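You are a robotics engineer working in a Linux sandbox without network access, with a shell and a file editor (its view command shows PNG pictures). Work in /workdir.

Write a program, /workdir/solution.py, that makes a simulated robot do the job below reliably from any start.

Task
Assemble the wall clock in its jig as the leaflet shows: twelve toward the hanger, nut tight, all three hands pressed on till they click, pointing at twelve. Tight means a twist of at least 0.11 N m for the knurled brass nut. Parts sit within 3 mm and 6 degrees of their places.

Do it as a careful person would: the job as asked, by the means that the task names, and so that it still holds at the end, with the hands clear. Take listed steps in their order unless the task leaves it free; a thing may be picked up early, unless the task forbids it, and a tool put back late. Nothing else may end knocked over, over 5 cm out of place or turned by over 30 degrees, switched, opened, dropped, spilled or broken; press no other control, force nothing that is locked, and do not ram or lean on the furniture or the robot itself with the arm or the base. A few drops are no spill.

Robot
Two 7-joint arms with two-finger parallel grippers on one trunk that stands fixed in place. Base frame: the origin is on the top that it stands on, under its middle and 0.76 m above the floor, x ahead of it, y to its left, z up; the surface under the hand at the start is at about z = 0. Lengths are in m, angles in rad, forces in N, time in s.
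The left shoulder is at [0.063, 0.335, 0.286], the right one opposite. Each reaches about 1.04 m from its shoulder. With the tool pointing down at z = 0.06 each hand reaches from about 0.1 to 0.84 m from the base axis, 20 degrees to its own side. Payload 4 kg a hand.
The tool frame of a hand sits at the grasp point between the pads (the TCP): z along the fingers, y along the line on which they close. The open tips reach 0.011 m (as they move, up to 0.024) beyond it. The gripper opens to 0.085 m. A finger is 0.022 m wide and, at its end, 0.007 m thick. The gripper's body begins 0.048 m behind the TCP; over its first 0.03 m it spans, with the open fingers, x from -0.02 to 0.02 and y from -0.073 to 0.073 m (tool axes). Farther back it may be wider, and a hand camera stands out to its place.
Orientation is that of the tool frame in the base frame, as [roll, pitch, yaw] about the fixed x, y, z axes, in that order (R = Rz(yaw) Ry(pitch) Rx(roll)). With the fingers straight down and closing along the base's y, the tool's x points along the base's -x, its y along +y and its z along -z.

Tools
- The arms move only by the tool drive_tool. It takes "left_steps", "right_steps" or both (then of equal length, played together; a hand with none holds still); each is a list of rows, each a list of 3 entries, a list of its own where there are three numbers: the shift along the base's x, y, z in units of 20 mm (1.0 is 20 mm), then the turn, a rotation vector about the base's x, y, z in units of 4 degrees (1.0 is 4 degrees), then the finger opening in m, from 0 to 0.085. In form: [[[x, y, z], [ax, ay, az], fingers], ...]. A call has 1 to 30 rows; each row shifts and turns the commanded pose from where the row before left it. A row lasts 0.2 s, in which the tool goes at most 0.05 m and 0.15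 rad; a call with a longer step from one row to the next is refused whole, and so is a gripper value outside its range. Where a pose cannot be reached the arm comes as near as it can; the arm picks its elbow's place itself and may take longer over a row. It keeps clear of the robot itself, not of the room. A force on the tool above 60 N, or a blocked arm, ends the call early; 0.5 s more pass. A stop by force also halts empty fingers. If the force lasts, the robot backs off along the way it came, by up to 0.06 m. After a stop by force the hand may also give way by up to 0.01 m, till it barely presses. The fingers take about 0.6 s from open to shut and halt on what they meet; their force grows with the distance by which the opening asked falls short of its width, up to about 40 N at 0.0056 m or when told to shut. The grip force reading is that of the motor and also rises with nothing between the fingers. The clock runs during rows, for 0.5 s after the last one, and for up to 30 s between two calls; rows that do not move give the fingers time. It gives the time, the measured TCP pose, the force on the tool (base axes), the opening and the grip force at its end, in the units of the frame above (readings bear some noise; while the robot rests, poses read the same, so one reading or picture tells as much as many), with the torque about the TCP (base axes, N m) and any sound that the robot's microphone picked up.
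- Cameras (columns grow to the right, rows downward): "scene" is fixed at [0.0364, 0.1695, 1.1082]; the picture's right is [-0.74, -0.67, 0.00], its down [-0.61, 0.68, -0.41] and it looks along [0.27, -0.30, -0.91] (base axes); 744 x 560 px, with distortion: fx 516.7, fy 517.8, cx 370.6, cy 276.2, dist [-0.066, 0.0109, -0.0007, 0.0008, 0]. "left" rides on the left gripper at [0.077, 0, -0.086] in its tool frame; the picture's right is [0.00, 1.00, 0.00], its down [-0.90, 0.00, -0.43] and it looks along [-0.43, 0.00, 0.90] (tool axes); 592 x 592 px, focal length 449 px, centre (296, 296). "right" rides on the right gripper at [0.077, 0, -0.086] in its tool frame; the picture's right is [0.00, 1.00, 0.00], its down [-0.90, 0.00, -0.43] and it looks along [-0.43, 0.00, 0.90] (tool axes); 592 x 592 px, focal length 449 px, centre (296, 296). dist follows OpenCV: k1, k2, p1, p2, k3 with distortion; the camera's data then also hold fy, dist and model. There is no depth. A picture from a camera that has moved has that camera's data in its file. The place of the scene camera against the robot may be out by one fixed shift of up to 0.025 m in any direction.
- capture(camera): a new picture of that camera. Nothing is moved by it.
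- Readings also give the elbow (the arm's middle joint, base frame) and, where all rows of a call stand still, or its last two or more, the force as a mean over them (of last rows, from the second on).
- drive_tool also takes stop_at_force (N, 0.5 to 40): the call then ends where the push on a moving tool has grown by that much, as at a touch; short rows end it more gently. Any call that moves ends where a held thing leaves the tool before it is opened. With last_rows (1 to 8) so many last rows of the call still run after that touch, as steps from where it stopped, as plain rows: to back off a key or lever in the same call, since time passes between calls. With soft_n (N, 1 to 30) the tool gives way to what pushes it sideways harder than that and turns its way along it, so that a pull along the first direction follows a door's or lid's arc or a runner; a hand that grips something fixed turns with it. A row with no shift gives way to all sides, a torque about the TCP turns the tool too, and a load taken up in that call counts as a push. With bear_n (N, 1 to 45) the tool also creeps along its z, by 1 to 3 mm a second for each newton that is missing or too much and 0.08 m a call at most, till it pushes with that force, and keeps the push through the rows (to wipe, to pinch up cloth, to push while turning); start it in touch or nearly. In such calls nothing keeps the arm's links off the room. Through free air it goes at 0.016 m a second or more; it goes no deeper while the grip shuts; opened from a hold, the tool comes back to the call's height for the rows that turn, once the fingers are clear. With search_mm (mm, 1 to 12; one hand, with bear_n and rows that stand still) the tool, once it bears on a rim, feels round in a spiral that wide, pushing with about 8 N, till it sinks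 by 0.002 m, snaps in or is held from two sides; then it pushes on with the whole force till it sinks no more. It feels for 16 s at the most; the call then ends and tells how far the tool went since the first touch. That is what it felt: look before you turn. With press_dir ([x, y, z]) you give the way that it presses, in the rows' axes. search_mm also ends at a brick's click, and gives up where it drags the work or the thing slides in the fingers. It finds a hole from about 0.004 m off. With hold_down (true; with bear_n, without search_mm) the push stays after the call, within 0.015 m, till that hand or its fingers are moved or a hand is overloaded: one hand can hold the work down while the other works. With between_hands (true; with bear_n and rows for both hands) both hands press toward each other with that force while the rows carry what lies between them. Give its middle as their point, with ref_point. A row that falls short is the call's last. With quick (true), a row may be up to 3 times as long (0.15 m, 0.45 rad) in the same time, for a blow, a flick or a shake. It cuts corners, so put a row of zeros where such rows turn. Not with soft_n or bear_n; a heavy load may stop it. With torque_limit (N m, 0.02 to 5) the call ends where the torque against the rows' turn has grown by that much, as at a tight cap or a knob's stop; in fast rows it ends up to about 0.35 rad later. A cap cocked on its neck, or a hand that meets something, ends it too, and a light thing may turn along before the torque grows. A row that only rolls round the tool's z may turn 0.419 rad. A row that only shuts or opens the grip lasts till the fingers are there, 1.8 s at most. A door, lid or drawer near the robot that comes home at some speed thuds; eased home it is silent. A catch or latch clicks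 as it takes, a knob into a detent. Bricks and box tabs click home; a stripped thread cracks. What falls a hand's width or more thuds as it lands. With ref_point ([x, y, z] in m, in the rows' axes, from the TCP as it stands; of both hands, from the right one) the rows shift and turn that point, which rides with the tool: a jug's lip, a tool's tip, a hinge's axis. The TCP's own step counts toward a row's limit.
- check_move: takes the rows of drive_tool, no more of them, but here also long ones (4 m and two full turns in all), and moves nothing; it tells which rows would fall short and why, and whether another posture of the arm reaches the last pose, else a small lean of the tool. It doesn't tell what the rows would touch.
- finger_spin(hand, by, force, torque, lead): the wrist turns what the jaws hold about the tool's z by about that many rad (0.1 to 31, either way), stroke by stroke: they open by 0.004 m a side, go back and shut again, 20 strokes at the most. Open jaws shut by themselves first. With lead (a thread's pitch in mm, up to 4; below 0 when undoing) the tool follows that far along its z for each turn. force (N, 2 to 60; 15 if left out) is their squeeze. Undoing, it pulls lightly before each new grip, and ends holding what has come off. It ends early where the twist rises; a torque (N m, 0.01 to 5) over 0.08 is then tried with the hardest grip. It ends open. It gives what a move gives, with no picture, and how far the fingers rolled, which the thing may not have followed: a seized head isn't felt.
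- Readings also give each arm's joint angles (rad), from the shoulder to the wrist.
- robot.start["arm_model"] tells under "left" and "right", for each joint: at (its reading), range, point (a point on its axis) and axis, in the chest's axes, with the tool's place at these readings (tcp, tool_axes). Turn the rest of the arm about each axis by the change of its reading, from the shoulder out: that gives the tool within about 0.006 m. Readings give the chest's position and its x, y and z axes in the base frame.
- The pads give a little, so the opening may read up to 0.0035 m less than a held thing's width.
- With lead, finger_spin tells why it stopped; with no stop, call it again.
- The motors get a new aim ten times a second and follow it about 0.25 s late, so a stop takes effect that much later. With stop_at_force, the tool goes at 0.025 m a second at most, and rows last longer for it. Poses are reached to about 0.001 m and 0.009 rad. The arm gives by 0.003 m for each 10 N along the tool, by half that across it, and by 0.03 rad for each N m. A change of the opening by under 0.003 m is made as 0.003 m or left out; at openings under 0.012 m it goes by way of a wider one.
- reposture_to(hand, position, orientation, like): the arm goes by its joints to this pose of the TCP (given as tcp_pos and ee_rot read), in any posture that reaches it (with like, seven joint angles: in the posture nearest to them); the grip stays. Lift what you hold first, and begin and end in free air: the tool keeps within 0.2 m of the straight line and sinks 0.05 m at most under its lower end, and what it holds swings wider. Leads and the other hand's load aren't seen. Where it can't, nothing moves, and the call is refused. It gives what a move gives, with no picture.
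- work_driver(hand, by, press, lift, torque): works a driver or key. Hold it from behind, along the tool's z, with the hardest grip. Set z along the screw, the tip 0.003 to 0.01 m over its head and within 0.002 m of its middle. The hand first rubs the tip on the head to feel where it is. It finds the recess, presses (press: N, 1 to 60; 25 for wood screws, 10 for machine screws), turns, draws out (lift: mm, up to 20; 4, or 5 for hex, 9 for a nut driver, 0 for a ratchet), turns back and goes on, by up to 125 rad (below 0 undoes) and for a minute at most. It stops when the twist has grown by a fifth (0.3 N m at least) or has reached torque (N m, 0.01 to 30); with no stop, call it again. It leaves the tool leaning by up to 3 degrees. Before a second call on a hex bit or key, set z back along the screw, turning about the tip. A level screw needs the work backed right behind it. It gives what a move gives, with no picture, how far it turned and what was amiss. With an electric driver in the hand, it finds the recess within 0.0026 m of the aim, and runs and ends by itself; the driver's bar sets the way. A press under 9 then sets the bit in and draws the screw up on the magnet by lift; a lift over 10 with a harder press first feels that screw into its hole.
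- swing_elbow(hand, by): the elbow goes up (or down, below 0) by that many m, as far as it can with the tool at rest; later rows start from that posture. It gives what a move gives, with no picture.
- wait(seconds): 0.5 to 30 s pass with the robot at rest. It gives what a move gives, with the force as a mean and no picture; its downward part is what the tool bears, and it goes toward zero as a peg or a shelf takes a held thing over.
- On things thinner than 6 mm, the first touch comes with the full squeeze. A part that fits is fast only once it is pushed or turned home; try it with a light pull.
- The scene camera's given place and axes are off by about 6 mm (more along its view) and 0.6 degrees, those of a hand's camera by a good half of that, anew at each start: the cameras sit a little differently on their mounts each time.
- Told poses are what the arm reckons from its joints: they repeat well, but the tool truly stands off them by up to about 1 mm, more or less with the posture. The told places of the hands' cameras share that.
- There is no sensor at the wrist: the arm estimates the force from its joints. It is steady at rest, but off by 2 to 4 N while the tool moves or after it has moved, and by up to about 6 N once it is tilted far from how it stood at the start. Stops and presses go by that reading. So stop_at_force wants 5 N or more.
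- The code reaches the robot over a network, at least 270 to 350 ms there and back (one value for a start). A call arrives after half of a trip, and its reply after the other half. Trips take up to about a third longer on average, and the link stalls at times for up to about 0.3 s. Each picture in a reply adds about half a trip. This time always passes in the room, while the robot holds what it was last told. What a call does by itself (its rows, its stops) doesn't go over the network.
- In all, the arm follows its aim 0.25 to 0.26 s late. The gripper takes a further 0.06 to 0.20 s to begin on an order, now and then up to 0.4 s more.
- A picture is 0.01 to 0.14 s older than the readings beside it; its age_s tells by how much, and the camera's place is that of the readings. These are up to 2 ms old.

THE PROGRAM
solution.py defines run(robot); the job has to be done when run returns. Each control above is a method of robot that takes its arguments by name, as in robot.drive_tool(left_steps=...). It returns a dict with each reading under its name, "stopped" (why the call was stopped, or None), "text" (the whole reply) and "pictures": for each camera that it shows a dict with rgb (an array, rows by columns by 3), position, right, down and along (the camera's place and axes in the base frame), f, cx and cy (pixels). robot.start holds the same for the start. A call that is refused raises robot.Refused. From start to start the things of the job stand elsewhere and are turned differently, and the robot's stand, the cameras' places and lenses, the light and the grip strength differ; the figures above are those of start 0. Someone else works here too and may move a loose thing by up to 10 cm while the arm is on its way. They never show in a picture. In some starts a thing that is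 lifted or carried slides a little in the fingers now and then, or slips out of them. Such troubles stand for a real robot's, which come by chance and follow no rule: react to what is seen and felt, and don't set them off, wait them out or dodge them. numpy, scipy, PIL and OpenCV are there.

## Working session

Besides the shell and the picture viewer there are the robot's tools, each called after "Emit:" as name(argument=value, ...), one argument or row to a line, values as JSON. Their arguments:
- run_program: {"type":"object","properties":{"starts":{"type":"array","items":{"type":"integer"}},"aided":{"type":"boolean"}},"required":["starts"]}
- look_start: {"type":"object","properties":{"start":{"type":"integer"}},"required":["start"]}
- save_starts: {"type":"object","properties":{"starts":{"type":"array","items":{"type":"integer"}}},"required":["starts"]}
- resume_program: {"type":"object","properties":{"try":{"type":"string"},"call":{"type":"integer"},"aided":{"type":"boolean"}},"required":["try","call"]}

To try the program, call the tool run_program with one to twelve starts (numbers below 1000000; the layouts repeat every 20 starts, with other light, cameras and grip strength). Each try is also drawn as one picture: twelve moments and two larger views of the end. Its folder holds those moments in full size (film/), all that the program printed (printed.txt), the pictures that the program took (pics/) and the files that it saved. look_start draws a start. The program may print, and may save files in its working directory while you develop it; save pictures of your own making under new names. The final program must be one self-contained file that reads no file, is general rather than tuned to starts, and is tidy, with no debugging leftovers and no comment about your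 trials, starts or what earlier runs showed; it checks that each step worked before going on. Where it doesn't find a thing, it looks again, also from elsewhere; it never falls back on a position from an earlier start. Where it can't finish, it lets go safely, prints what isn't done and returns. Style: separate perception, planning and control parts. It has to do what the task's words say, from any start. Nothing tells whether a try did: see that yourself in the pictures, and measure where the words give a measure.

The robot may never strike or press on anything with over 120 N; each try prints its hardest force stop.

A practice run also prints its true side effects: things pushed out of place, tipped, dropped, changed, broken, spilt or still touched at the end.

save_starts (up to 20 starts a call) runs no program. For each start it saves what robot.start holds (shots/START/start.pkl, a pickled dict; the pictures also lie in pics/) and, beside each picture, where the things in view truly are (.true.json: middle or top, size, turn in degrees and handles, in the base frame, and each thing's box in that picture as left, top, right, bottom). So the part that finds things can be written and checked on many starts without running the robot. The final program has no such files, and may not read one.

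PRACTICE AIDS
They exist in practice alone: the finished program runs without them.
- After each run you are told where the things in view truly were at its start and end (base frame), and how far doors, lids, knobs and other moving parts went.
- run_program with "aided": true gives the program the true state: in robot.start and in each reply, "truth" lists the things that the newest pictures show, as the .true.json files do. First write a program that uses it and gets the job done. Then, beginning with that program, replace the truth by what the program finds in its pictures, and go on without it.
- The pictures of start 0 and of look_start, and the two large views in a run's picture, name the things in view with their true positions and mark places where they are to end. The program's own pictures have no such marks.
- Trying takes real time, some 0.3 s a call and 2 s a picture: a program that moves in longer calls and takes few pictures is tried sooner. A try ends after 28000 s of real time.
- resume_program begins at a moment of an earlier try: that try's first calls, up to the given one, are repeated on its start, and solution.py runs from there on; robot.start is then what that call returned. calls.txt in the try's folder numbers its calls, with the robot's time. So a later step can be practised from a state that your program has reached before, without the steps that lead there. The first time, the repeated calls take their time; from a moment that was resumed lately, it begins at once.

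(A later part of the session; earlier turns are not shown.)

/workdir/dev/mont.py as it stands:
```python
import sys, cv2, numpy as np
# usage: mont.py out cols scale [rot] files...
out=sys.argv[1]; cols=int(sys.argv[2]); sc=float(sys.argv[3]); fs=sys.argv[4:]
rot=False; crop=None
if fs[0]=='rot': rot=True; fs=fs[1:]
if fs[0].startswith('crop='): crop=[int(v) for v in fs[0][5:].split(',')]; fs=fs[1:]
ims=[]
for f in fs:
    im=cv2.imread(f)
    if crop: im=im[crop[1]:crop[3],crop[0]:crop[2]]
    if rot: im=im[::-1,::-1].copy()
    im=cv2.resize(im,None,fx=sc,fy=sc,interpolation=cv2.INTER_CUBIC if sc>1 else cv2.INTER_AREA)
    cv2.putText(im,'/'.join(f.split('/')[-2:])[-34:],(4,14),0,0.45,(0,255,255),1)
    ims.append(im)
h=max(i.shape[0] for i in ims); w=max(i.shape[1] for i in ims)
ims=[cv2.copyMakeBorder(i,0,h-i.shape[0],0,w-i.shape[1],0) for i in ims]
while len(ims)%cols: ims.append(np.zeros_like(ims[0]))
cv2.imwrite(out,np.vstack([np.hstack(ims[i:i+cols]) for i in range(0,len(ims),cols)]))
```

Emit:
run_program(
  starts=[100,102,113,103],
  aided=true,
)

```text
start 100: the program ran to its end; ended at 141 s after 119 calls; force stops 0; side effects: none; picture: runs/013_start100/film.png
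truly, at the start (base frame, m): rubber gasket middle [0.357, -0.055, 0.054], turned -90.0 degrees; berry clock dial middle [0.305, 0.28, 0.057], turned -55.0 degrees; steel washer middle [0.357, -0.12, 0.053], turned -90.0 degrees; knurled brass nut middle [0.357, -0.182, 0.054], turned -90.0 degrees; hour hand middle [0.261, -0.055, 0.057], turned -90.0 degrees; minute hand middle [0.271, -0.119, 0.057], turned -90.0 degrees; second hand middle [0.272, -0.182, 0.058], turned -90.0 degrees; leaflet middle [0.63, -0.165, 0.373], turned -90.0 degrees; drying box plug middle [0.42, -0.498, 0.16], turned -180.0 degrees; drying box knob middle [0.494, -0.304, 0.08], turned to -35.0 degrees (shut -35.0, open 35.0); drying box door middle [0.501, -0.126, 0.127], turned to 0.0 degrees (shut 0.0, open 110.0); clock movement middle [0.318, 0.08, 0.066], turned -90.0 degrees; press screw middle [0.72, 0.27, 0.203], turned to 0.0 degrees (shut 0.0, open 1620.0); clock work board middle [0.305, 0.08, 0.03], turned -90.0 degrees; drying box cord middle [0.472, -0.44, 0.031]; press ram middle [0.72, 0.25, 0.101], slid to 0.0 (shut 0.0, open 0.036)
truly, at the end (base frame, m): berry clock dial middle [0.305, 0.08, 0.067], turned -89.0 degrees; steel washer middle [0.336, -0.032, 0.041], turned -90.0 degrees; knurled brass nut middle [0.357, -0.182, 0.054], turned -90.0 degrees; hour hand middle [0.261, -0.055, 0.057], turned -90.0 degrees; minute hand middle [0.271, -0.119, 0.057], turned -90.0 degrees; second hand middle [0.272, -0.182, 0.058], turned -90.0 degrees; drying box door middle [0.501, -0.126, 0.127], turned to 0.0 degrees (shut 0.0, open 110.0); clock movement middle [0.318, 0.08, 0.066], turned -90.0 degrees; clock work board middle [0.305, 0.08, 0.03], turned -90.0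 degrees; leaflet middle [0.63, -0.165, 0.373], turned -90.0 degrees; drying box knob middle [0.494, -0.304, 0.08], turned to -35.0 degrees (shut -35.0, open 35.0)
truly, parts that move: drying box knob turns from -35 (shut) to 35 (open) degrees: -35 at the start, -35 to -35 on the way, -35 at the end; drying box door turns from 0 (shut) to 110 (open) degrees: 0 at the start, 0 to 0 on the way, 0 at the end; press screw turns from 0 (shut) to 1620 (open) degrees: 0 at the start, 0 to 0 on the way, 0 at the end; press ram slides from 0 (shut) to 36 (open) mm: 0 at the start, 0 to 0 on the way, 0 at the end; press plate slides from 0 (shut) to 14 (open) mm: -0 at the start, -0 to -0 on the way, -0 at the end; kitchen scale tare button slides from 0 (shut) to 2 (open) mm: -0 at the start, -0 to -0 on the way, -0 at the end
90.0 1 [0.098, 0.102]
   in hand gasket [ 0.1 -0.7] -90.0 1 -22.5 0.032
   ins gasket (0, 0) 57.7 [0.3 0.2]
      >> 16_gasket_in rubber gasket [0.305, 0.08, 0.06] -90.0 1 [0.058, 0.062]
dial gripped t 60.0 p [0.3462, 0.2209, 0.079] rot [ 0.1  0.  34.8] F [-0.1, 0.2, 1.8] w 0.0065 gf 25.3 stop  []
      >> 21_dial_lift berry clock dial [0.305, 0.28, 0.104] -55.0 0 [0.097, 0.111]
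      >> 22_dial_over berry clock dial [0.305, 0.08, 0.104] -90.0 1 [0.096, 0.112]
   in hand dial [-0.2 72.2] -90.0 1 -30.9 0.0065
   ins dial (0, 0) 59.0 [ 0.9 -0.1]
      >> 23_dial_in rubber gasket [0.306, 0.08, 0.058] -90.0 0 [0.057, 0.06]
      >> 23_dial_in berry clock dial [0.305, 0.08, 0.067] -89.0 1 [0.058, 0.075]
washer gripped t 84.5 p [0.3569, -0.12, 0.0753] rot [ 0.   0.2 -0.1] F [0.2, 0.1, 0.6] w 0.022 gf 25.3 stop  []
      >> 27_washer_grip steel washer [0.357, -0.12, 0.053] -90.0 2 [0.052, 0.055]
      >> 28_washer_lift steel washer [0.357, -0.12, 0.1] -90.0 2 [0.098, 0.101]
   !! 89.6 stopped in row 5 (left hand): the held thing left the tool; the commanded pose is now the measured one [] [0.3238 0.0085 0.1215]
      >> 29_washer_over steel washer [0.336, -0.041, 0.041] -90.0 0 [0.04, 0.042]
LOST in carry t 89.6 p [0.3238, 0.0085, 0.1215] rot [-0.2  0.1 -0.1] F [1.5, -0.1, 1.1] w 0.0 gf 21.0 stop stopped in row 5 (left hand): the held thing left the tool; the comman []
washer gripped t 102.4 p [0.3368, -0.0428, 0.0659] rot [-0.3  0.  -0.1] F [-0.3, -0.3, 6.2] w 0.0 gf 16.2 stop  []
      >> 33_washer_grip steel washer [0.336, -0.037, 0.041] -90.0 0 [0.04, 0.042]
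   !! 104.3 stopped in row 3 (left hand): the held thing left the tool; the commanded pose is now the measured one [] [ 0.3364 -0.0408  0.0742]
LOST t 105.5 p [0.336, -0.0408, 0.124] rot [-0.1  0.1 -0. ] F [1.2, 0.3, -0.1] w 0.0 gf 19.1 stop  []
washer gripped t 118.2 p [0.3366, -0.0383, 0.0657] rot [-0.2  0.  -0.1] F [-1.2, 1.1, 7.9] w 0.0 gf 16.2 stop  []
      >> 38_washer_grip steel washer [0.337, -0.032, 0.041] -90.0 0 [0.04, 0.042]
   !! 119.9 stopped in row 3 (left hand): the held thing left the tool; the commanded pose is now the measured one [] [ 0.3364 -0.0364  0.0741]
LOST t 121.2 p [0.3368, -0.0364, 0.1238] rot [-0.1  0.  -0. ] F [-0.1, -0.2, -0.6] w 0.0 gf 20.4 stop  []
washer gripped t 133.5 p [0.3374, -0.0321, 0.0745] rot [ 0.   0.1 -0.1] F [0.8, 0.5, -0.2] w 0.0 gf 19.0 stop  []
LOST t 136.7 p [0.3373, -0.0313, 0.1329] rot [-0.1  0.1 -0.1] F [1.2, 0.3, -0.2] w 0.0 gf 19.0 stop  []
GAVE UP

start 102: the program ran to its end; ended at 416 s after 188 calls; force stops 0; side effects: none; picture: runs/013_start102/film.png
truly, at the start (base frame, m): rubber gasket middle [0.307, -0.005, 0.054], turned -90.0 degrees; berry clock dial middle [0.255, 0.33, 0.057], turned -55.0 degrees; steel washer middle [0.307, -0.07, 0.053], turned -90.0 degrees; knurled brass nut middle [0.307, -0.132, 0.054], turned -90.0 degrees; hour hand middle [0.21, -0.005, 0.057], turned -90.0 degrees; minute hand middle [0.221, -0.069, 0.057], turned -90.0 degrees; second hand middle [0.221, -0.132, 0.058], turned -90.0 degrees; leaflet middle [0.58, -0.115, 0.373], turned -90.0 degrees; drying box door middle [0.451, -0.076, 0.127], turned to 0.0 degrees (shut 0.0, open 110.0); drying box knob middle [0.444, -0.254, 0.08], turned to -35.0 degrees (shut -35.0, open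 35.0); drying box plug middle [0.37, -0.448, 0.16], turned 180.0 degrees; clock movement middle [0.268, 0.13, 0.066], turned -90.0 degrees; press screw middle [0.67, 0.319, 0.203], turned to 0.0 degrees (shut 0.0, open 1620.0); clock work board middle [0.255, 0.13, 0.03], turned -90.0 degrees; press ram middle [0.67, 0.3, 0.101], slid to 0.0 (shut 0.0, open 0.036); drying box cord middle [0.421, -0.39, 0.031]
truly, at the end (base frame, m): berry clock dial middle [0.256, 0.13, 0.067], turned -91.0 degrees; steel washer middle [0.256, 0.13, 0.066], turned -92.0 degrees; knurled brass nut middle [0.255, 0.13, 0.071], turned -100.0 degrees; hour hand middle [0.273, 0.13, 0.079], turned -90.0 degrees; minute hand middle [0.242, 0.026, 0.046], turned -1.0 degrees; second hand middle [0.221, -0.132, 0.058], turned -90.0 degrees; clock movement middle [0.268, 0.13, 0.066], turned -89.0 degrees; drying box door middle [0.451, -0.076, 0.127], turned to 0.0 degrees (shut 0.0, open 110.0); clock work board middle [0.255, 0.13, 0.03], turned -90.0 degrees; leaflet middle [0.58, -0.115, 0.373], turned -90.0 degrees
truly, parts that move: drying box door turns from 0 (shut) to 110 (open) degrees: 0 at the start, 0 to 0 on the way, 0 at the end; drying box knob turns from -35 (shut) to 35 (open) degrees: -35 at the start, -35 to -35 on the way, -35 at the end; press screw turns from 0 (shut) to 1620 (open) degrees: 0 at the start, 0 to 0 on the way, 0 at the end; press ram slides from 0 (shut) to 36 (open) mm: 0 at the start, 0 to 0 on the way, 0 at the end; press plate slides from 0 (shut) to 14 (open) mm: -0 at the start, -0 to -0 on the way, -0 at the end
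-1.2, 0.9] w 0.0308 gf 0.1 stop the twist at the wrist rose to the torque asked for ['fingers rolled: 4.974', 'strokes: 4']
      >> 41_nut_spin berry clock dial [0.255, 0.13, 0.067] -90.0 0 [0.06, 0.073]
      >> 41_nut_spin knurled brass nut [0.255, 0.13, 0.071] -100.0 0 [0.067, 0.075]
hour gripped t 324.8 p [0.1925, -0.005, 0.079] rot [ 0.   0.1 -0.1] F [-1.1, -1.8, 1.1] w 0.0141 gf 24.2 stop  []
      >> 46_hour_lift hour hand [0.21, -0.005, 0.101] -90.0 0 [0.098, 0.104]
      >> 47_hour_over hour hand [0.272, 0.13, 0.101] -90.0 0 [0.098, 0.104]
   in hand hour [ 0.1 -0.6] -90.0 0 -24.7 0.0141
   ins hour (0, 0) 76.9 [ 0.1 -0.5]
      >> 48_hour_in hour hand [0.273, 0.13, 0.08] -90.0 1 [0.077, 0.083]
      >> 49_hour_loose hour hand [0.272, 0.13, 0.079] -90.0 6 [0.074, 0.084]
touch t 341.0 p [0.2554, 0.1294, 0.1071] rot [ 0.   0.1 -0.2] F [1.2, -1.9, 2.3] w 0.0088 gf 0.1 stop stopped in row 8 (left hand): the force on the tool changed by as much []
press t 344.0 p [0.2555, 0.1295, 0.1058] rot [ 0.1 -0.  -0.1] F [0.0, -0.8, 2.2] w 0.0088 gf 0.2 stop stopped in row 11 (left hand): the force on the tool changed by as muc ['heard: snap']
      >> 50_hour_done hour hand [0.273, 0.13, 0.079] -90.0 0 [0.076, 0.082]
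minute gripped t 356.3 p [0.1932, -0.0693, 0.0786] rot [ 0.2 -0.  -0.1] F [-0.6, -0.8, 0.4] w 0.0141 gf 25.3 stop  []
      >> 54_minute_lift minute hand [0.221, -0.069, 0.101] -90.0 1 [0.097, 0.104]
   !! 362.0 stopped in row 5 (left hand): the held thing left the tool; the commanded pose is now the measured one [] [0.2355 0.0659 0.1226]
      >> 55_minute_over minute hand [0.242, 0.027, 0.046] -1.0 90 [0.037, 0.055]
LOST in carry t 362.0 p [0.2355, 0.0659, 0.1226] rot [ 0.  -0.1 -0.1] F [-1.2, -0.2, 0.8] w 0.0 gf 19.0 stop stopped in row 5 (left hand): the held thing left the tool; the comman []
minute gripped t 376.2 p [0.242, -0.0008, 0.0809] rot [ 0.2  0.3 88.9] F [-0.9, -0.3, -0.1] w 0.0 gf 20.2 stop  []
LOST t 379.6 p [0.2416, -0.001, 0.1414] rot [ 0.2  0.3 88.9] F [-1.2, 0.5, 0.2] w 0.0 gf 20.3 stop  []
minute gripped t 391.9 p [0.2419, -0.0012, 0.0804] rot [-0.1 -0.3 88.8] F [-1.0, -1.2, 1.1] w 0.0 gf 20.4 stop  []
LOST t 395.2 p [0.2414, -0.0006, 0.1409] rot [-0.2 -0.2 88.8] F [-0.3, -1.3, -0.6] w 0.0 gf 19.9 stop  []
minute gripped t 407.5 p [0.2415, -0.001, 0.081] rot [ 0.1  0.1 89.1] F [0.2, -0.3, 0.1] w 0.0 gf 19.8 stop  []
LOST t 410.9 p [0.2417, -0.0008, 0.142] rot [-0.1  0.1 89.1] F [-0.3, -0.1, 0.5] w 0.0 gf 19.9 stop  []
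GAVE UP

start 113: the program ran to its end; ended at 414 s after 180 calls; force stops 0; side effects: none; picture: runs/013_start113/film.png
truly, at the start (base frame, m): rubber gasket middle [0.357, -0.105, 0.054], turned -90.0 degrees; berry clock dial middle [0.305, 0.23, 0.057], turned -55.0 degrees; steel washer middle [0.357, -0.17, 0.053], turned -90.0 degrees; knurled brass nut middle [0.357, -0.232, 0.054], turned -90.0 degrees; hour hand middle [0.261, -0.105, 0.057], turned -90.0 degrees; minute hand middle [0.271, -0.169, 0.057], turned -90.0 degrees; second hand middle [0.272, -0.232, 0.058], turned -90.0 degrees; drying box plug middle [0.42, -0.548, 0.16], turned -180.0 degrees; press screw middle [0.72, 0.22, 0.203], turned to 0.0 degrees (shut 0.0, open 1620.0); drying box door middle [0.501, -0.176, 0.127], turned to 0.0 degrees (shut 0.0, open 110.0); leaflet middle [0.63, -0.215, 0.373], turned -90.0 degrees; press ram middle [0.72, 0.2, 0.101], slid to 0.0 (shut 0.0, open 0.036); press plate middle [0.72, 0.2, 0.069], slid to -0.0 (shut 0.0, open 0.014); drying box knob middle [0.494, -0.354, 0.08], turned to -35.0 degrees (shut -35.0, open 35.0); clock movement middle [0.318, 0.03, 0.066], turned -90.0 degrees; clock work board middle [0.305, 0.03, 0.03], turned -90.0 degrees
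truly, at the end (base frame, m): berry clock dial middle [0.305, 0.03, 0.067], turned -93.0 degrees; steel washer middle [0.305, 0.03, 0.066], turned -94.0 degrees; knurled brass nut middle [0.305, 0.03, 0.071], turned -101.0 degrees; hour hand middle [0.322, 0.029, 0.079], turned -91.0 degrees; minute hand middle [0.333, 0.029, 0.085], turned -90.0 degrees; second hand middle [0.333, 0.029, 0.092], turned -90.0 degrees; clock work board middle [0.305, 0.03, 0.03], turned -90.0 degrees; leaflet middle [0.63, -0.215, 0.373], turned -90.0 degrees; drying box door middle [0.501, -0.176, 0.127], turned to 0.0 degrees (shut 0.0, open 110.0)
truly, parts that move: press screw turns from 0 (shut) to 1620 (open) degrees: 0 at the start, 0 to 0 on the way, 0 at the end; drying box door turns from 0 (shut) to 110 (open) degrees: 0 at the start, 0 to 0 on the way, 0 at the end; press ram slides from 0 (shut) to 36 (open) mm: 0 at the start, 0 to 0 on the way, 0 at the end; press plate slides from 0 (shut) to 14 (open) mm: -0 at the start, -0 to -0 on the way, -0 at the end; drying box knob turns from -35 (shut) to 35 (open) degrees: -35 at the start, -35 to -35 on the way, -35 at the end; kitchen scale tare button slides from 0 (shut) to 2 (open) mm: -0 at the start, -0 to -0 on the way, -0 at the end
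_loose hour hand [0.322, 0.03, 0.079] -89.0 6 [0.074, 0.084]
touch t 341.3 p [0.305, 0.0295, 0.1067] rot [ 0.1 -0.  -0.1] F [-0.4, 0.6, 2.0] w 0.0084 gf 0.1 stop stopped in row 9 (left hand): the force on the tool changed by as much []
press t 344.8 p [0.3053, 0.0292, 0.1059] rot [ 0.1 -0.  -0.1] F [-0.8, 0.4, 1.8] w 0.0084 gf 0.0 stop stopped in row 13 (left hand): the force on the tool changed by as muc ['heard: snap']
      >> 50_hour_done hour hand [0.323, 0.03, 0.079] -90.0 0 [0.076, 0.082]
minute gripped t 356.7 p [0.2435, -0.1689, 0.0784] rot [ 0.1 -0.1  0.2] F [-0.3, 1.3, 1.0] w 0.014 gf 35.6 stop  []
      >> 54_minute_lift minute hand [0.271, -0.169, 0.1] -89.0 1 [0.097, 0.103]
      >> 55_minute_over minute hand [0.333, 0.03, 0.1] -90.0 1 [0.097, 0.103]
   in hand minute [-0.3  0.3] -90.0 1 -24.7 0.014
   ins minute (0, 0) 82.9 [0.6 0.2]
      >> 56_minute_in minute hand [0.333, 0.03, 0.086] -89.0 1 [0.082, 0.089]
      >> 57_minute_loose minute hand [0.333, 0.03, 0.084] -90.0 6 [0.077, 0.09]
touch t 373.1 p [0.3051, 0.029, 0.1129] rot [0.3 0.1 0.1] F [-0.5, 1.0, 1.7] w 0.0084 gf 0.1 stop stopped in row 6 (left hand): the force on the tool changed by as much []
press t 376.6 p [0.3054, 0.0287, 0.1116] rot [ 0.3 -0.1  0.1] F [-0.1, 0.5, 2.5] w 0.0084 gf 0.3 stop stopped in row 13 (left hand): the force on the tool changed by as muc ['heard: snap']
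      >> 58_minute_done minute hand [0.333, 0.03, 0.085] -90.0 0 [0.082, 0.088]
second gripped t 389.1 p [0.244, -0.2316, 0.0787] rot [0.1 0.1 0.1] F [-1.0, 0.3, 0.8] w 0.014 gf 36.0 stop  []
      >> 62_second_lift second hand [0.271, -0.232, 0.102] -90.0 0 [0.098, 0.106]
      >> 63_second_over second hand [0.333, 0.03, 0.101] -90.0 0 [0.097, 0.106]
   in hand second [-0.8 -0.2] -90.0 0 -25.4 0.014
   ins second (0, 0) 89.2 [ 0.3 -0.8]
      >> 64_second_in steel washer [0.305, 0.03, 0.066] -94.0 0 [0.065, 0.067]
      >> 64_second_in second hand [0.333, 0.029, 0.093] -90.0 0 [0.089, 0.097]
      >> 65_second_loose second hand [0.333, 0.029, 0.091] -90.0 6 [0.084, 0.099]
touch t 404.8 p [0.3053, 0.0295, 0.1212] rot [0.1 0.1 0.1] F [0.1, 1.6, 0.7] w 0.0 gf 26.0 stop stopped in row 4 (left hand): the force on the tool changed by as much []
press t 408.3 p [0.3054, 0.0294, 0.1199] rot [ 0.2 -0.1  0.1] F [-0.4, 1.3, 2.2] w 0.0 gf 26.0 stop stopped in row 13 (left hand): the force on the tool changed by as muc ['heard: snap']
      >> 66_second_done second hand [0.333, 0.029, 0.092] -90.0 0 [0.088, 0.096]

start 103: the program ran to its end; ended at 161 s after 138 calls; force stops 0; side effects: ck works was pushed out of place; picture: runs/013_start103/film.png
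truly, at the start (base frame, m): rubber gasket middle [0.307, -0.055, 0.054], turned -90.0 degrees; berry clock dial middle [0.255, 0.28, 0.057], turned -55.0 degrees; steel washer middle [0.307, -0.12, 0.053], turned -90.0 degrees; knurled brass nut middle [0.307, -0.182, 0.054], turned -90.0 degrees; hour hand middle [0.211, -0.055, 0.057], turned -90.0 degrees; minute hand middle [0.221, -0.119, 0.057], turned -90.0 degrees; second hand middle [0.222, -0.182, 0.058], turned -90.0 degrees; leaflet middle [0.58, -0.165, 0.373], turned -90.0 degrees; drying box plug middle [0.37, -0.498, 0.16], turned -180.0 degrees; drying box door middle [0.451, -0.126, 0.127], turned to 0.0 degrees (shut 0.0, open 110.0); drying box knob middle [0.444, -0.304, 0.08], turned to -35.0 degrees (shut -35.0, open 35.0); drying box cord middle [0.422, -0.44, 0.031]; press screw middle [0.67, 0.27, 0.203], turned to 0.0 degrees (shut 0.0, open 1620.0); clock movement middle [0.268, 0.08, 0.066], turned -90.0 degrees; press ram middle [0.67, 0.25, 0.101], slid to 0.0 (shut 0.0, open 0.036); clock work board middle [0.255, 0.08, 0.03], turned -90.0 degrees
truly, at the end (base frame, m): rubber gasket middle [0.247, 0.145, 0.064], turned -87.0 degrees; berry clock dial middle [0.272, 0.04, 0.058], turned -111.0 degrees; steel washer middle [0.277, -0.016, 0.049], turned -133.0 degrees; knurled brass nut middle [0.271, -0.044, 0.044], turned -90.0 degrees; hour hand middle [0.211, -0.055, 0.057], turned -90.0 degrees; minute hand middle [0.221, -0.119, 0.057], turned -90.0 degrees; second hand middle [0.222, -0.182, 0.058], turned -90.0 degrees; drying box door middle [0.451, -0.126, 0.127], turned to 0.0 degrees (shut 0.0, open 110.0); clock work board middle [0.255, 0.08, 0.03], turned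 -90.0 degrees; clock movement middle [0.261, 0.147, 0.072], turned -89.0 degrees; leaflet middle [0.58, -0.165, 0.373], turned -90.0 degrees; drying box knob middle [0.444, -0.304, 0.08], turned to -35.0 degrees (shut -35.0, open 35.0)
truly, parts that move: drying box door turns from 0 (shut) to 110 (open) degrees: 0 at the start, 0 to 0 on the way, 0 at the end; drying box knob turns from -35 (shut) to 35 (open) degrees: -35 at the start, -35 to -35 on the way, -35 at the end; press screw turns from 0 (shut) to 1620 (open) degrees: 0 at the start, 0 to 0 on the way, 0 at the end; press ram slides from 0 (shut) to 36 (open) mm: 0 at the start, 0 to 0 on the way, 0 at the end; press plate slides from 0 (shut) to 14 (open) mm: -0 at the start, -0 to -0 on the way, -0 at the end; kitchen scale tare button slides from 0 (shut) to 2 (open) mm: -0 at the start, -0 to -0 on the way, -0 at the end
727, -0.0032, 0.1343] rot [-0.1 -0.   0. ] F [-1.4, 1.6, -2.1] w 0.0 gf 20.3 stop  []
nut gripped t 139.0 p [0.2725, -0.0199, 0.0745] rot [ 0.1 -0.  -0. ] F [-2.2, 0.8, 0.4] w 0.006 gf 24.9 stop  []
      >> 45_nut_grip berry clock dial [0.272, 0.047, 0.08] -103.0 27 [0.028, 0.131]
      >> 45_nut_grip steel washer [0.286, -0.003, 0.053] -126.0 27 [0.045, 0.061]
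      >> 45_nut_grip knurled brass nut [0.271, -0.031, 0.044] -93.0 0 [0.04, 0.048]
      >> 46_nut_lift rubber gasket [0.248, 0.112, 0.071] -97.0 5 [0.068, 0.074]
      >> 46_nut_lift berry clock dial [0.27, 0.052, 0.106] -100.0 11 [0.084, 0.129]
      >> 46_nut_lift steel washer [0.285, -0.004, 0.102] -122.0 11 [0.098, 0.106]
      >> 46_nut_lift clock movement [0.262, 0.11, 0.079] -99.0 5 [0.05, 0.107]
LOST t 142.1 p [0.2725, -0.0192, 0.1326] rot [-0.2 -0.1 -0.1] F [-1.2, -0.9, -2.2] w 0.0051 gf 23.4 stop  []
      >> 47_nut_lost rubber gasket [0.249, 0.129, 0.07] -96.0 5 [0.067, 0.072]
      >> 47_nut_lost berry clock dial [0.269, 0.053, 0.066] -107.0 15 [0.037, 0.095]
      >> 47_nut_lost steel washer [0.279, -0.002, 0.051] -131.0 15 [0.046, 0.056]
      >> 47_nut_lost clock movement [0.262, 0.128, 0.077] -98.0 5 [0.048, 0.106]
nut gripped t 154.2 p [0.2718, -0.0311, 0.0733] rot [ 0.  -0.2 -0.2] F [-0.7, 1.2, -0.9] w 0.0069 gf 26.3 stop  []
      >> 50_nut_grip rubber gasket [0.249, 0.129, 0.071] -95.0 0 [0.069, 0.072]
      >> 50_nut_grip berry clock dial [0.272, 0.04, 0.063] -110.0 13 [0.035, 0.091]
      >> 50_nut_grip steel washer [0.279, -0.016, 0.05] -132.0 13 [0.045, 0.054]
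      >> 50_nut_grip knurled brass nut [0.271, -0.044, 0.044] -90.0 0 [0.04, 0.048]
      >> 50_nut_grip clock movement [0.262, 0.127, 0.078] -97.0 0 [0.052, 0.104]
      >> 51_nut_lift rubber gasket [0.249, 0.134, 0.066] -95.0 16 [0.06, 0.072]
      >> 51_nut_lift berry clock dial [0.271, 0.04, 0.106] -109.0 1 [0.097, 0.114]
      >> 51_nut_lift steel washer [0.278, -0.018, 0.104] -131.0 1 [0.103, 0.106]
      >> 51_nut_lift clock movement [0.262, 0.135, 0.074] -97.0 16 [0.04, 0.108]
LOST t 157.2 p [0.2711, -0.0312, 0.1309] rot [-0.1 -0.1 -0.2] F [-1.3, 0.1, -2.4] w 0.0063 gf 25.5 stop  []
      >> 52_nut_lost rubber gasket [0.247, 0.145, 0.064] -87.0 13 [0.059, 0.07]
      >> 52_nut_lost berry clock dial [0.272, 0.04, 0.058] -111.0 9 [0.037, 0.08]
      >> 52_nut_lost steel washer [0.277, -0.016, 0.049] -133.0 9 [0.045, 0.052]
      >> 52_nut_lost clock movement [0.261, 0.147, 0.072] -89.0 13 [0.04, 0.103]
GAVE UP
```

```bash
ls /workdir/runs
```

```text
002_start9
003_start1
004_start1
005_start2
006_start0
007_start1
008_start1
009_start1
010_start1
011_start1
012_start100
012_start101
012_start102
012_start103
012_start105
012_start113
013_start100
013_start102
013_start103
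013_start113
```

```bash
cd /workdir; for s in 100 102 103; do echo == $s; cut -c1-200 runs/013_start$s/printed.txt | head -$([ $s = 102 ] && echo 48 || echo 42); done
```

```text
== 100
stow t 2.0 p [0.5078, -0.2952, 0.5907] rot [ 12.  -28.4 -16.7] F [-2.2, 0.4, 0.3] w 0.0853 gf 0.0 stop  []
[-0.742  0.1   -0.862  1.     0.     1.55   2.747] [-0.775, 0.099, -0.894, 1.004, -0.002, 1.545, 2.745] [0.0809, -0.3609, 0.7048]
left t 4.4 p [0.2497, 0.0802, 0.32] rot [ 0.1 -0.1  0.2] F [1.7, 1.2, 0.4] w 0.0853 gf 0.0 stop  []
B [0.305 0.08 ]
gasket gripped t 36.3 p [0.3572, -0.055, 0.0746] rot [ 0.  -0.2 -0.1] F [0.0, 0.0, 1.5] w 0.032 gf 15.9 stop  []
      >> 14_gasket_lift rubber gasket [0.357, -0.055, 0.1] -90.0 1 [0.098, 0.102]
      >> 15_gasket_over rubber gasket [0.305, 0.08, 0.1] -90.0 1 [0.098, 0.102]
   in hand gasket [ 0.1 -0.7] -90.0 1 -22.5 0.032
   ins gasket (0, 0) 57.7 [0.3 0.2]
      >> 16_gasket_in rubber gasket [0.305, 0.08, 0.06] -90.0 1 [0.058, 0.062]
dial gripped t 60.0 p [0.3462, 0.2209, 0.079] rot [ 0.1  0.  34.8] F [-0.1, 0.2, 1.8] w 0.0065 gf 25.3 stop  []
      >> 21_dial_lift berry clock dial [0.305, 0.28, 0.104] -55.0 0 [0.097, 0.111]
      >> 22_dial_over berry clock dial [0.305, 0.08, 0.104] -90.0 1 [0.096, 0.112]
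   in hand dial [-0.2 72.2] -90.0 1 -30.9 0.0065
   ins dial (0, 0) 59.0 [ 0.9 -0.1]
      >> 23_dial_in rubber gasket [0.306, 0.08, 0.058] -90.0 0 [0.057, 0.06]
      >> 23_dial_in berry clock dial [0.305, 0.08, 0.067] -89.0 1 [0.058, 0.075]
washer gripped t 84.5 p [0.3569, -0.12, 0.0753] rot [ 0.   0.2 -0.1] F [0.2, 0.1, 0.6] w 0.022 gf 25.3 stop  []
      >> 27_washer_grip steel washer [0.357, -0.12, 0.053] -90.0 2 [0.052, 0.055]
      >> 28_washer_lift steel washer [0.357, -0.12, 0.1] -90.0 2 [0.098, 0.101]
   !! 89.6 stopped in row 5 (left hand): the held thing left the tool; the commanded pose is now the measured one [] [0.3238 0.0085 0.1215]
      >> 29_washer_over steel washer [0.336, -0.041, 0.041] -90.0 0 [0.04, 0.042]
LOST in carry t 89.6 p [0.3238, 0.0085, 0.1215] rot [-0.2  0.1 -0.1] F [1.5, -0.1, 1.1] w 0.0 gf 21.0 stop stopped in row 5 (left hand): the held thing left the tool; the comman []
washer gripped t 102.4 p [0.3368, -0.0428, 0.0659] rot [-0.3  0.  -0.1] F [-0.3, -0.3, 6.2] w 0.0 gf 16.2 stop  []
      >> 33_washer_grip steel washer [0.336, -0.037, 0.041] -90.0 0 [0.04, 0.042]
   !! 104.3 stopped in row 3 (left hand): the held thing left the tool; the commanded pose is now the measured one [] [ 0.3364 -0.0408  0.0742]
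LOST t 105.5 p [0.336, -0.0408, 0.124] rot [-0.1  0.1 -0. ] F [1.2, 0.3, -0.1] w 0.0 gf 19.1 stop  []
washer gripped t 118.2 p [0.3366, -0.0383, 0.0657] rot [-0.2  0.  -0.1] F [-1.2, 1.1, 7.9] w 0.0 gf 16.2 stop  []
      >> 38_washer_grip steel washer [0.337, -0.032, 0.041] -90.0 0 [0.04, 0.042]
   !! 119.9 stopped in row 3 (left hand): the held thing left the tool; the commanded pose is now the measured one [] [ 0.3364 -0.0364  0.0741]
LOST t 121.2 p [0.3368, -0.0364, 0.1238] rot [-0.1  0.  -0. ] F [-0.1, -0.2, -0.6] w 0.0 gf 20.4 stop  []
washer gripped t 133.5 p [0.3374, -0.0321, 0.0745] rot [ 0.   0.1 -0.1] F [0.8, 0.5, -0.2] w 0.0 gf 19.0 stop  []
LOST t 136.7 p [0.3373, -0.0313, 0.1329] rot [-0.1  0.1 -0.1] F [1.2, 0.3, -0.2] w 0.0 gf 19.0 stop  []
GAVE UP
== 102
stow t 2.6 p [0.5169, -0.2883, 0.5817] rot [ 11.5 -26.7 -22.2] F [0.1, 1.3, -2.5] w 0.0851 gf 0.1 stop  []
[-0.421  0.1   -0.541  1.     0.     1.55   2.641] [-0.457, 0.11, -0.599, 0.99, 0.021, 1.559, 2.628] [0.0962, -0.3549, 0.704]
left t 5.7 p [0.2497, 0.0803, 0.3206] rot [-0.1 -0.3 -0.1] F [1.2, -1.0, 0.1] w 0.0851 gf 0.1 stop  []
B [0.255 0.13 ]
gasket gripped t 38.6 p [0.3069, -0.005, 0.0748] rot [0.2 0.  0. ] F [0.2, 0.0, 0.3] w 0.0319 gf 12.0 stop  []
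      >> 14_gasket_lift rubber gasket [0.307, -0.005, 0.1] -90.0 1 [0.098, 0.102]
      >> 15_gasket_over rubber gasket [0.255, 0.13, 0.1] -90.0 1 [0.098, 0.101]
   in hand gasket [ 0.  -0.2] -90.0 1 -22.9 0.0319
   ins gasket (0, 0) 57.6 [ 0.2 -0.1]
      >> 16_gasket_in rubber gasket [0.255, 0.13, 0.059] -90.0 1 [0.057, 0.061]
dial gripped t 63.1 p [0.2968, 0.2707, 0.0791] rot [-0. -0. 35.] F [-0.2, -1.1, 1.5] w 0.0064 gf 24.5 stop  []
      >> 21_dial_lift berry clock dial [0.255, 0.329, 0.104] -55.0 1 [0.096, 0.112]
      >> 22_dial_over berry clock dial [0.255, 0.13, 0.103] -90.0 1 [0.096, 0.111]
   in hand dial [ 0.3 72.2] -90.0 1 -30.8 0.0064
   ins dial (0, 0) 58.5 [-0.1 -0.4]
      >> 23_dial_in berry clock dial [0.255, 0.13, 0.067] -90.0 2 [0.058, 0.077]
      >> 24_dial_done berry clock dial [0.255, 0.13, 0.067] -90.0 0 [0.06, 0.074]
washer gripped t 88.7 p [0.3069, -0.0701, 0.0755] rot [ 0. -0. -0.] F [-0.4, 0.3, 0.1] w 0.022 gf 25.6 stop  []
      >> 28_washer_lift steel washer [0.307, -0.07, 0.1] -90.0 1 [0.099, 0.101]
      >> 29_washer_over steel washer [0.255, 0.13, 0.1] -90.0 1 [0.098, 0.101]
   in hand washer [ 0.4 -0.5] -90.0 1 -24.0 0.022
   ins washer (0, 0) 65.5 [0.  0.9]
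      >> 30_washer_in steel washer [0.255, 0.131, 0.067] -90.0 1 [0.066, 0.068]
nut gripped t 113.2 p [0.3075, -0.1316, 0.0752] rot [-0. -0.  0.] F [0.0, -0.7, 1.1] w 0.0196 gf 24.6 stop  []
      >> 35_nut_lift knurled brass nut [0.306, -0.131, 0.102] -90.0 1 [0.098, 0.107]
      >> 36_nut_over knurled brass nut [0.255, 0.131, 0.102] -90.0 0 [0.098, 0.106]
   in hand nut [-0.2  0. ] -90.0 0 -25.0 0.0196
   ins nut (0, 0) 72.2 [0.5 0.3]
      >> 37_nut_in knurled brass nut [0.255, 0.13, 0.077] -90.0 0 [0.073, 0.081]
spin t 184.8 p [0.2551, 0.1306, 0.095] rot [  -0.6   -0.3 -110.2] F [0.1, -0.2, 1.2] w 0.0308 gf 0.1 stop  ['fingers rolled: 14.486', 'strokes: 6']
      >> 38_nut_spin knurled brass nut [0.255, 0.13, 0.075] 160.0 0 [0.071, 0.079]
spin t 229.2 p [0.2552, 0.1303, 0.0942] rot [ -0.4   0.1 -86.1] F [-0.5, -0.8, 0.5] w 0.0308 gf 0.0 stop  ['fingers rolled: 9.006', 'strokes: 4']
      >> 39_nut_spin knurled brass nut [0.255, 0.13, 0.073] 4.0 0 [0.069, 0.077]
spin t 273.4 p [0.2557, 0.1302, 0.0933] rot [ -0.5   0.4 -61.9] F [-1.0, -0.5, -0.2] w 0.0308 gf 0.0 stop  ['fingers rolled: 9.006', 'strokes: 4']
      >> 40_nut_spin berry clock dial [0.255, 0.13, 0.067] -92.0 0 [0.06, 0.074]
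      >> 40_nut_spin steel washer [0.255, 0.13, 0.066] -93.0 0 [0.065, 0.067]
      >> 40_nut_spin knurled brass nut [0.255, 0.13, 0.072] -152.0 0 [0.068, 0.076]
spin t 311.6 p [0.2559, 0.1302, 0.0921] rot [-0.1  0.4 48.4] F [0.1, -1.2, 0.9] w 0.0308 gf 0.1 stop the twist at the wrist rose to the torque asked for ['fingers rolled: 4.974', 'strokes: 4']
      >> 41_nut_spin berry clock dial [0.255, 0.13, 0.067] -90.0 0 [0.06, 0.073]
      >> 41_nut_spin knurled brass nut [0.255, 0.13, 0.071] -100.0 0 [0.067, 0.075]
hour gripped t 324.8 p [0.1925, -0.005, 0.079] rot [ 0.   0.1 -0.1] F [-1.1, -1.8, 1.1] w 0.0141 gf 24.2 stop  []
      >> 46_hour_lift hour hand [0.21, -0.005, 0.101] -90.0 0 [0.098, 0.104]
      >> 47_hour_over hour hand [0.272, 0.13, 0.101] -90.0 0 [0.098, 0.104]
   in hand hour [ 0.1 -0.6] -90.0 0 -24.7 0.0141
   ins hour (0, 0) 76.9 [ 0.1 -0.5]
      >> 48_hour_in hour hand [0.273, 0.13, 0.08] -90.0 1 [0.077, 0.083]
      >> 49_hour_loose hour hand [0.272, 0.13, 0.079] -90.0 6 [0.074, 0.084]
touch t 341.0 p [0.2554, 0.1294, 0.1071] rot [ 0.   0.1 -0.2] F [1.2, -1.9, 2.3] w 0.0088 gf 0.1 stop stopped in row 8 (left hand): the force on the tool changed by as much []
== 103
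stow t 2.5 p [0.5253, -0.26, 0.5764] rot [ -7.2 -28.2  34.1] F [2.2, 2.1, -2.0] w 0.0852 gf 0.0 stop  []
[ 0.471  0.1    0.351  1.     0.     1.55  -2.667] [0.51, 0.098, 0.389, 1.005, 0.0, 1.546, -2.667] [0.1009, -0.314, 0.7039]
left t 5.4 p [0.2499, 0.08, 0.3202] rot [ 0.1 -0.2 -0.3] F [-0.7, -1.8, -2.7] w 0.0852 gf 0.1 stop  []
B [0.255 0.08 ]
gasket gripped t 36.1 p [0.3073, -0.055, 0.0741] rot [-0.2 -0.1 -0. ] F [-2.8, -1.9, -3.6] w 0.0321 gf 14.8 stop  []
      >> 14_gasket_lift rubber gasket [0.307, -0.055, 0.1] -90.0 1 [0.098, 0.102]
      >> 15_gasket_over rubber gasket [0.255, 0.08, 0.099] -90.0 1 [0.098, 0.101]
   in hand gasket [-0.3 -0.6] -90.0 1 -22.0 0.0321
   ins gasket (0, 0) 58.1 [0.6 0.1]
      >> 16_gasket_in rubber gasket [0.255, 0.08, 0.06] -90.0 1 [0.058, 0.062]
      >> 17_gasket_done rubber gasket [0.255, 0.08, 0.058] -90.0 0 [0.057, 0.06]
dial gripped t 58.4 p [0.2965, 0.221, 0.079] rot [ 0.1  0.  35.1] F [-2.2, 0.1, -2.0] w 0.0063 gf 24.9 stop  []
      >> 21_dial_lift berry clock dial [0.255, 0.279, 0.104] -55.0 0 [0.097, 0.112]
      >> 22_dial_over berry clock dial [0.254, 0.079, 0.104] -90.0 0 [0.097, 0.111]
   in hand dial [-0.6 71.6] -90.0 0 -29.3 0.0063
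   ins dial (0, 0) 58.6 [-0.2 -0.3]
      >> 23_dial_in berry clock dial [0.255, 0.079, 0.067] -90.0 1 [0.058, 0.075]
washer gripped t 82.8 p [0.3067, -0.1202, 0.0747] rot [ 0.  -0.1  0.1] F [-2.1, -0.2, -3.3] w 0.0219 gf 25.6 stop  []
      >> 27_washer_grip steel washer [0.306, -0.12, 0.053] -90.0 3 [0.052, 0.055]
      >> 28_washer_lift steel washer [0.306, -0.12, 0.1] -90.0 3 [0.098, 0.101]
      >> 29_washer_over steel washer [0.254, 0.08, 0.099] -90.0 3 [0.098, 0.101]
   in hand washer [-0.7 -0.2] -90.0 3 -23.0 0.0219
   ins washer (0, 0) 66.0 [ 0.2 -0.4]
      >> 30_washer_in steel washer [0.255, 0.08, 0.067] -90.0 3 [0.066, 0.069]
      >> 31_washer_done steel washer [0.255, 0.08, 0.066] -90.0 0 [0.065, 0.067]
nut gripped t 105.7 p [0.3073, -0.1822, 0.0758] rot [ 0.  -0.1  0.1] F [-2.2, -1.7, -3.5] w 0.0195 gf 26.0 stop  []
      >> 35_nut_lift knurled brass nut [0.307, -0.182, 0.102] -90.0 0 [0.098, 0.106]
   !! 111.5 stopped in row 9 (left hand): the held thing left the tool; the commanded pose is now the measured one [] [0.2609 0.0499 0.1242]
      >> 36_nut_over knurled brass nut [0.272, -0.003, 0.044] -87.0 0 [0.04, 0.048]
LOST in carry t 111.5 p [0.2609, 0.0499, 0.1242] rot [-0.1  0.1 -0. ] F [-0.7, -0.6, -1.8] w 0.0 gf 19.3 stop stopped in row 9 (left hand): the held thing left the tool; the comman []
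      >> 39_nut_near berry clock dial [0.255, 0.079, 0.068] -90.0 7 [0.052, 0.085]
      >> 39_nut_near steel washer [0.255, 0.079, 0.068] -89.0 7 [0.065, 0.07]
nut gripped t 124.0 p [0.2722, -0.0049, 0.076] rot [-0.4 -0.1 -0.1] F [-3.9, -1.5, 2.2] w 0.0 gf 16.6 stop  []
      >> 40_nut_grip rubber gasket [0.251, 0.097, 0.071] -99.0 0 [0.069, 0.072]
      >> 40_nut_grip berry clock dial [0.276, 0.041, 0.105] -120.0 55 [0.027, 0.184]
      >> 40_nut_grip steel washer [0.285, 0.008, 0.058] -149.0 55 [0.045, 0.071]
      >> 40_nut_grip knurled brass nut [0.272, -0.019, 0.044] -93.0 0 [0.04, 0.048]
      >> 40_nut_grip clock movement [0.264, 0.094, 0.078] -101.0 0 [0.052, 0.104]
   !! 125.7 stopped in row 3 (left hand): the held thing left the tool; the commanded pose is now the measured one [] [ 0.2729 -0.0036  0.085 ]
      >> 41_nut_lift rubber gasket [0.25, 0.106, 0.071] -97.0 0 [0.069, 0.072]
      >> 41_nut_lift berry clock dial [0.279, 0.064, 0.083] -109.0 30 [0.024, 0.142]
      >> 41_nut_lift steel washer [0.286, 0.014, 0.055] -130.0 30 [0.047, 0.063]
```

```bash
cd /workdir; python dev/mont.py view/a.png 3 0.9 rot runs/013_start100/{28_washer_lift,30_washer_lost,32_washer_near}.png runs/013_start102/{55_minute_over,56_minute_lost,57_minute_above}.png; ls runs/013_start103
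```

```text
00_overview.png
01_left.png
02_cal.png
03_cal.png
04_cal.png
05_cal.png
06_cal.png
07_cal.png
08_shaft.png
09_shaft_top.png
10_right.png
11_gasket_above.png
12_gasket_near.png
13_gasket_grip.png
14_gasket_lift.png
15_gasket_over.png
16_gasket_in.png
17_gasket_done.png
18_dial_above.png
19_dial_near.png
20_dial_grip.png
21_dial_lift.png
22_dial_over.png
23_dial_in.png
24_dial_done.png
25_washer_above.png
26_washer_near.png
27_washer_grip.png
28_washer_lift.png
29_washer_over.png
30_washer_in.png
31_washer_done.png
32_nut_above.png
33_nut_near.png
34_nut_grip.png
35_nut_lift.png
36_nut_over.png
37_nut_lost.png
38_nut_above.png
39_nut_near.png
40_nut_grip.png
41_nut_lift.png
42_nut_lost.png
43_nut_above.png
44_nut_near.png
45_nut_grip.png
46_nut_lift.png
47_nut_lost.png
48_nut_above.png
49_nut_near.png
50_nut_grip.png
51_nut_lift.png
52_nut_lost.png
calls.txt
film
film.png
log.pkl
pics
printed.txt
solution.py
```

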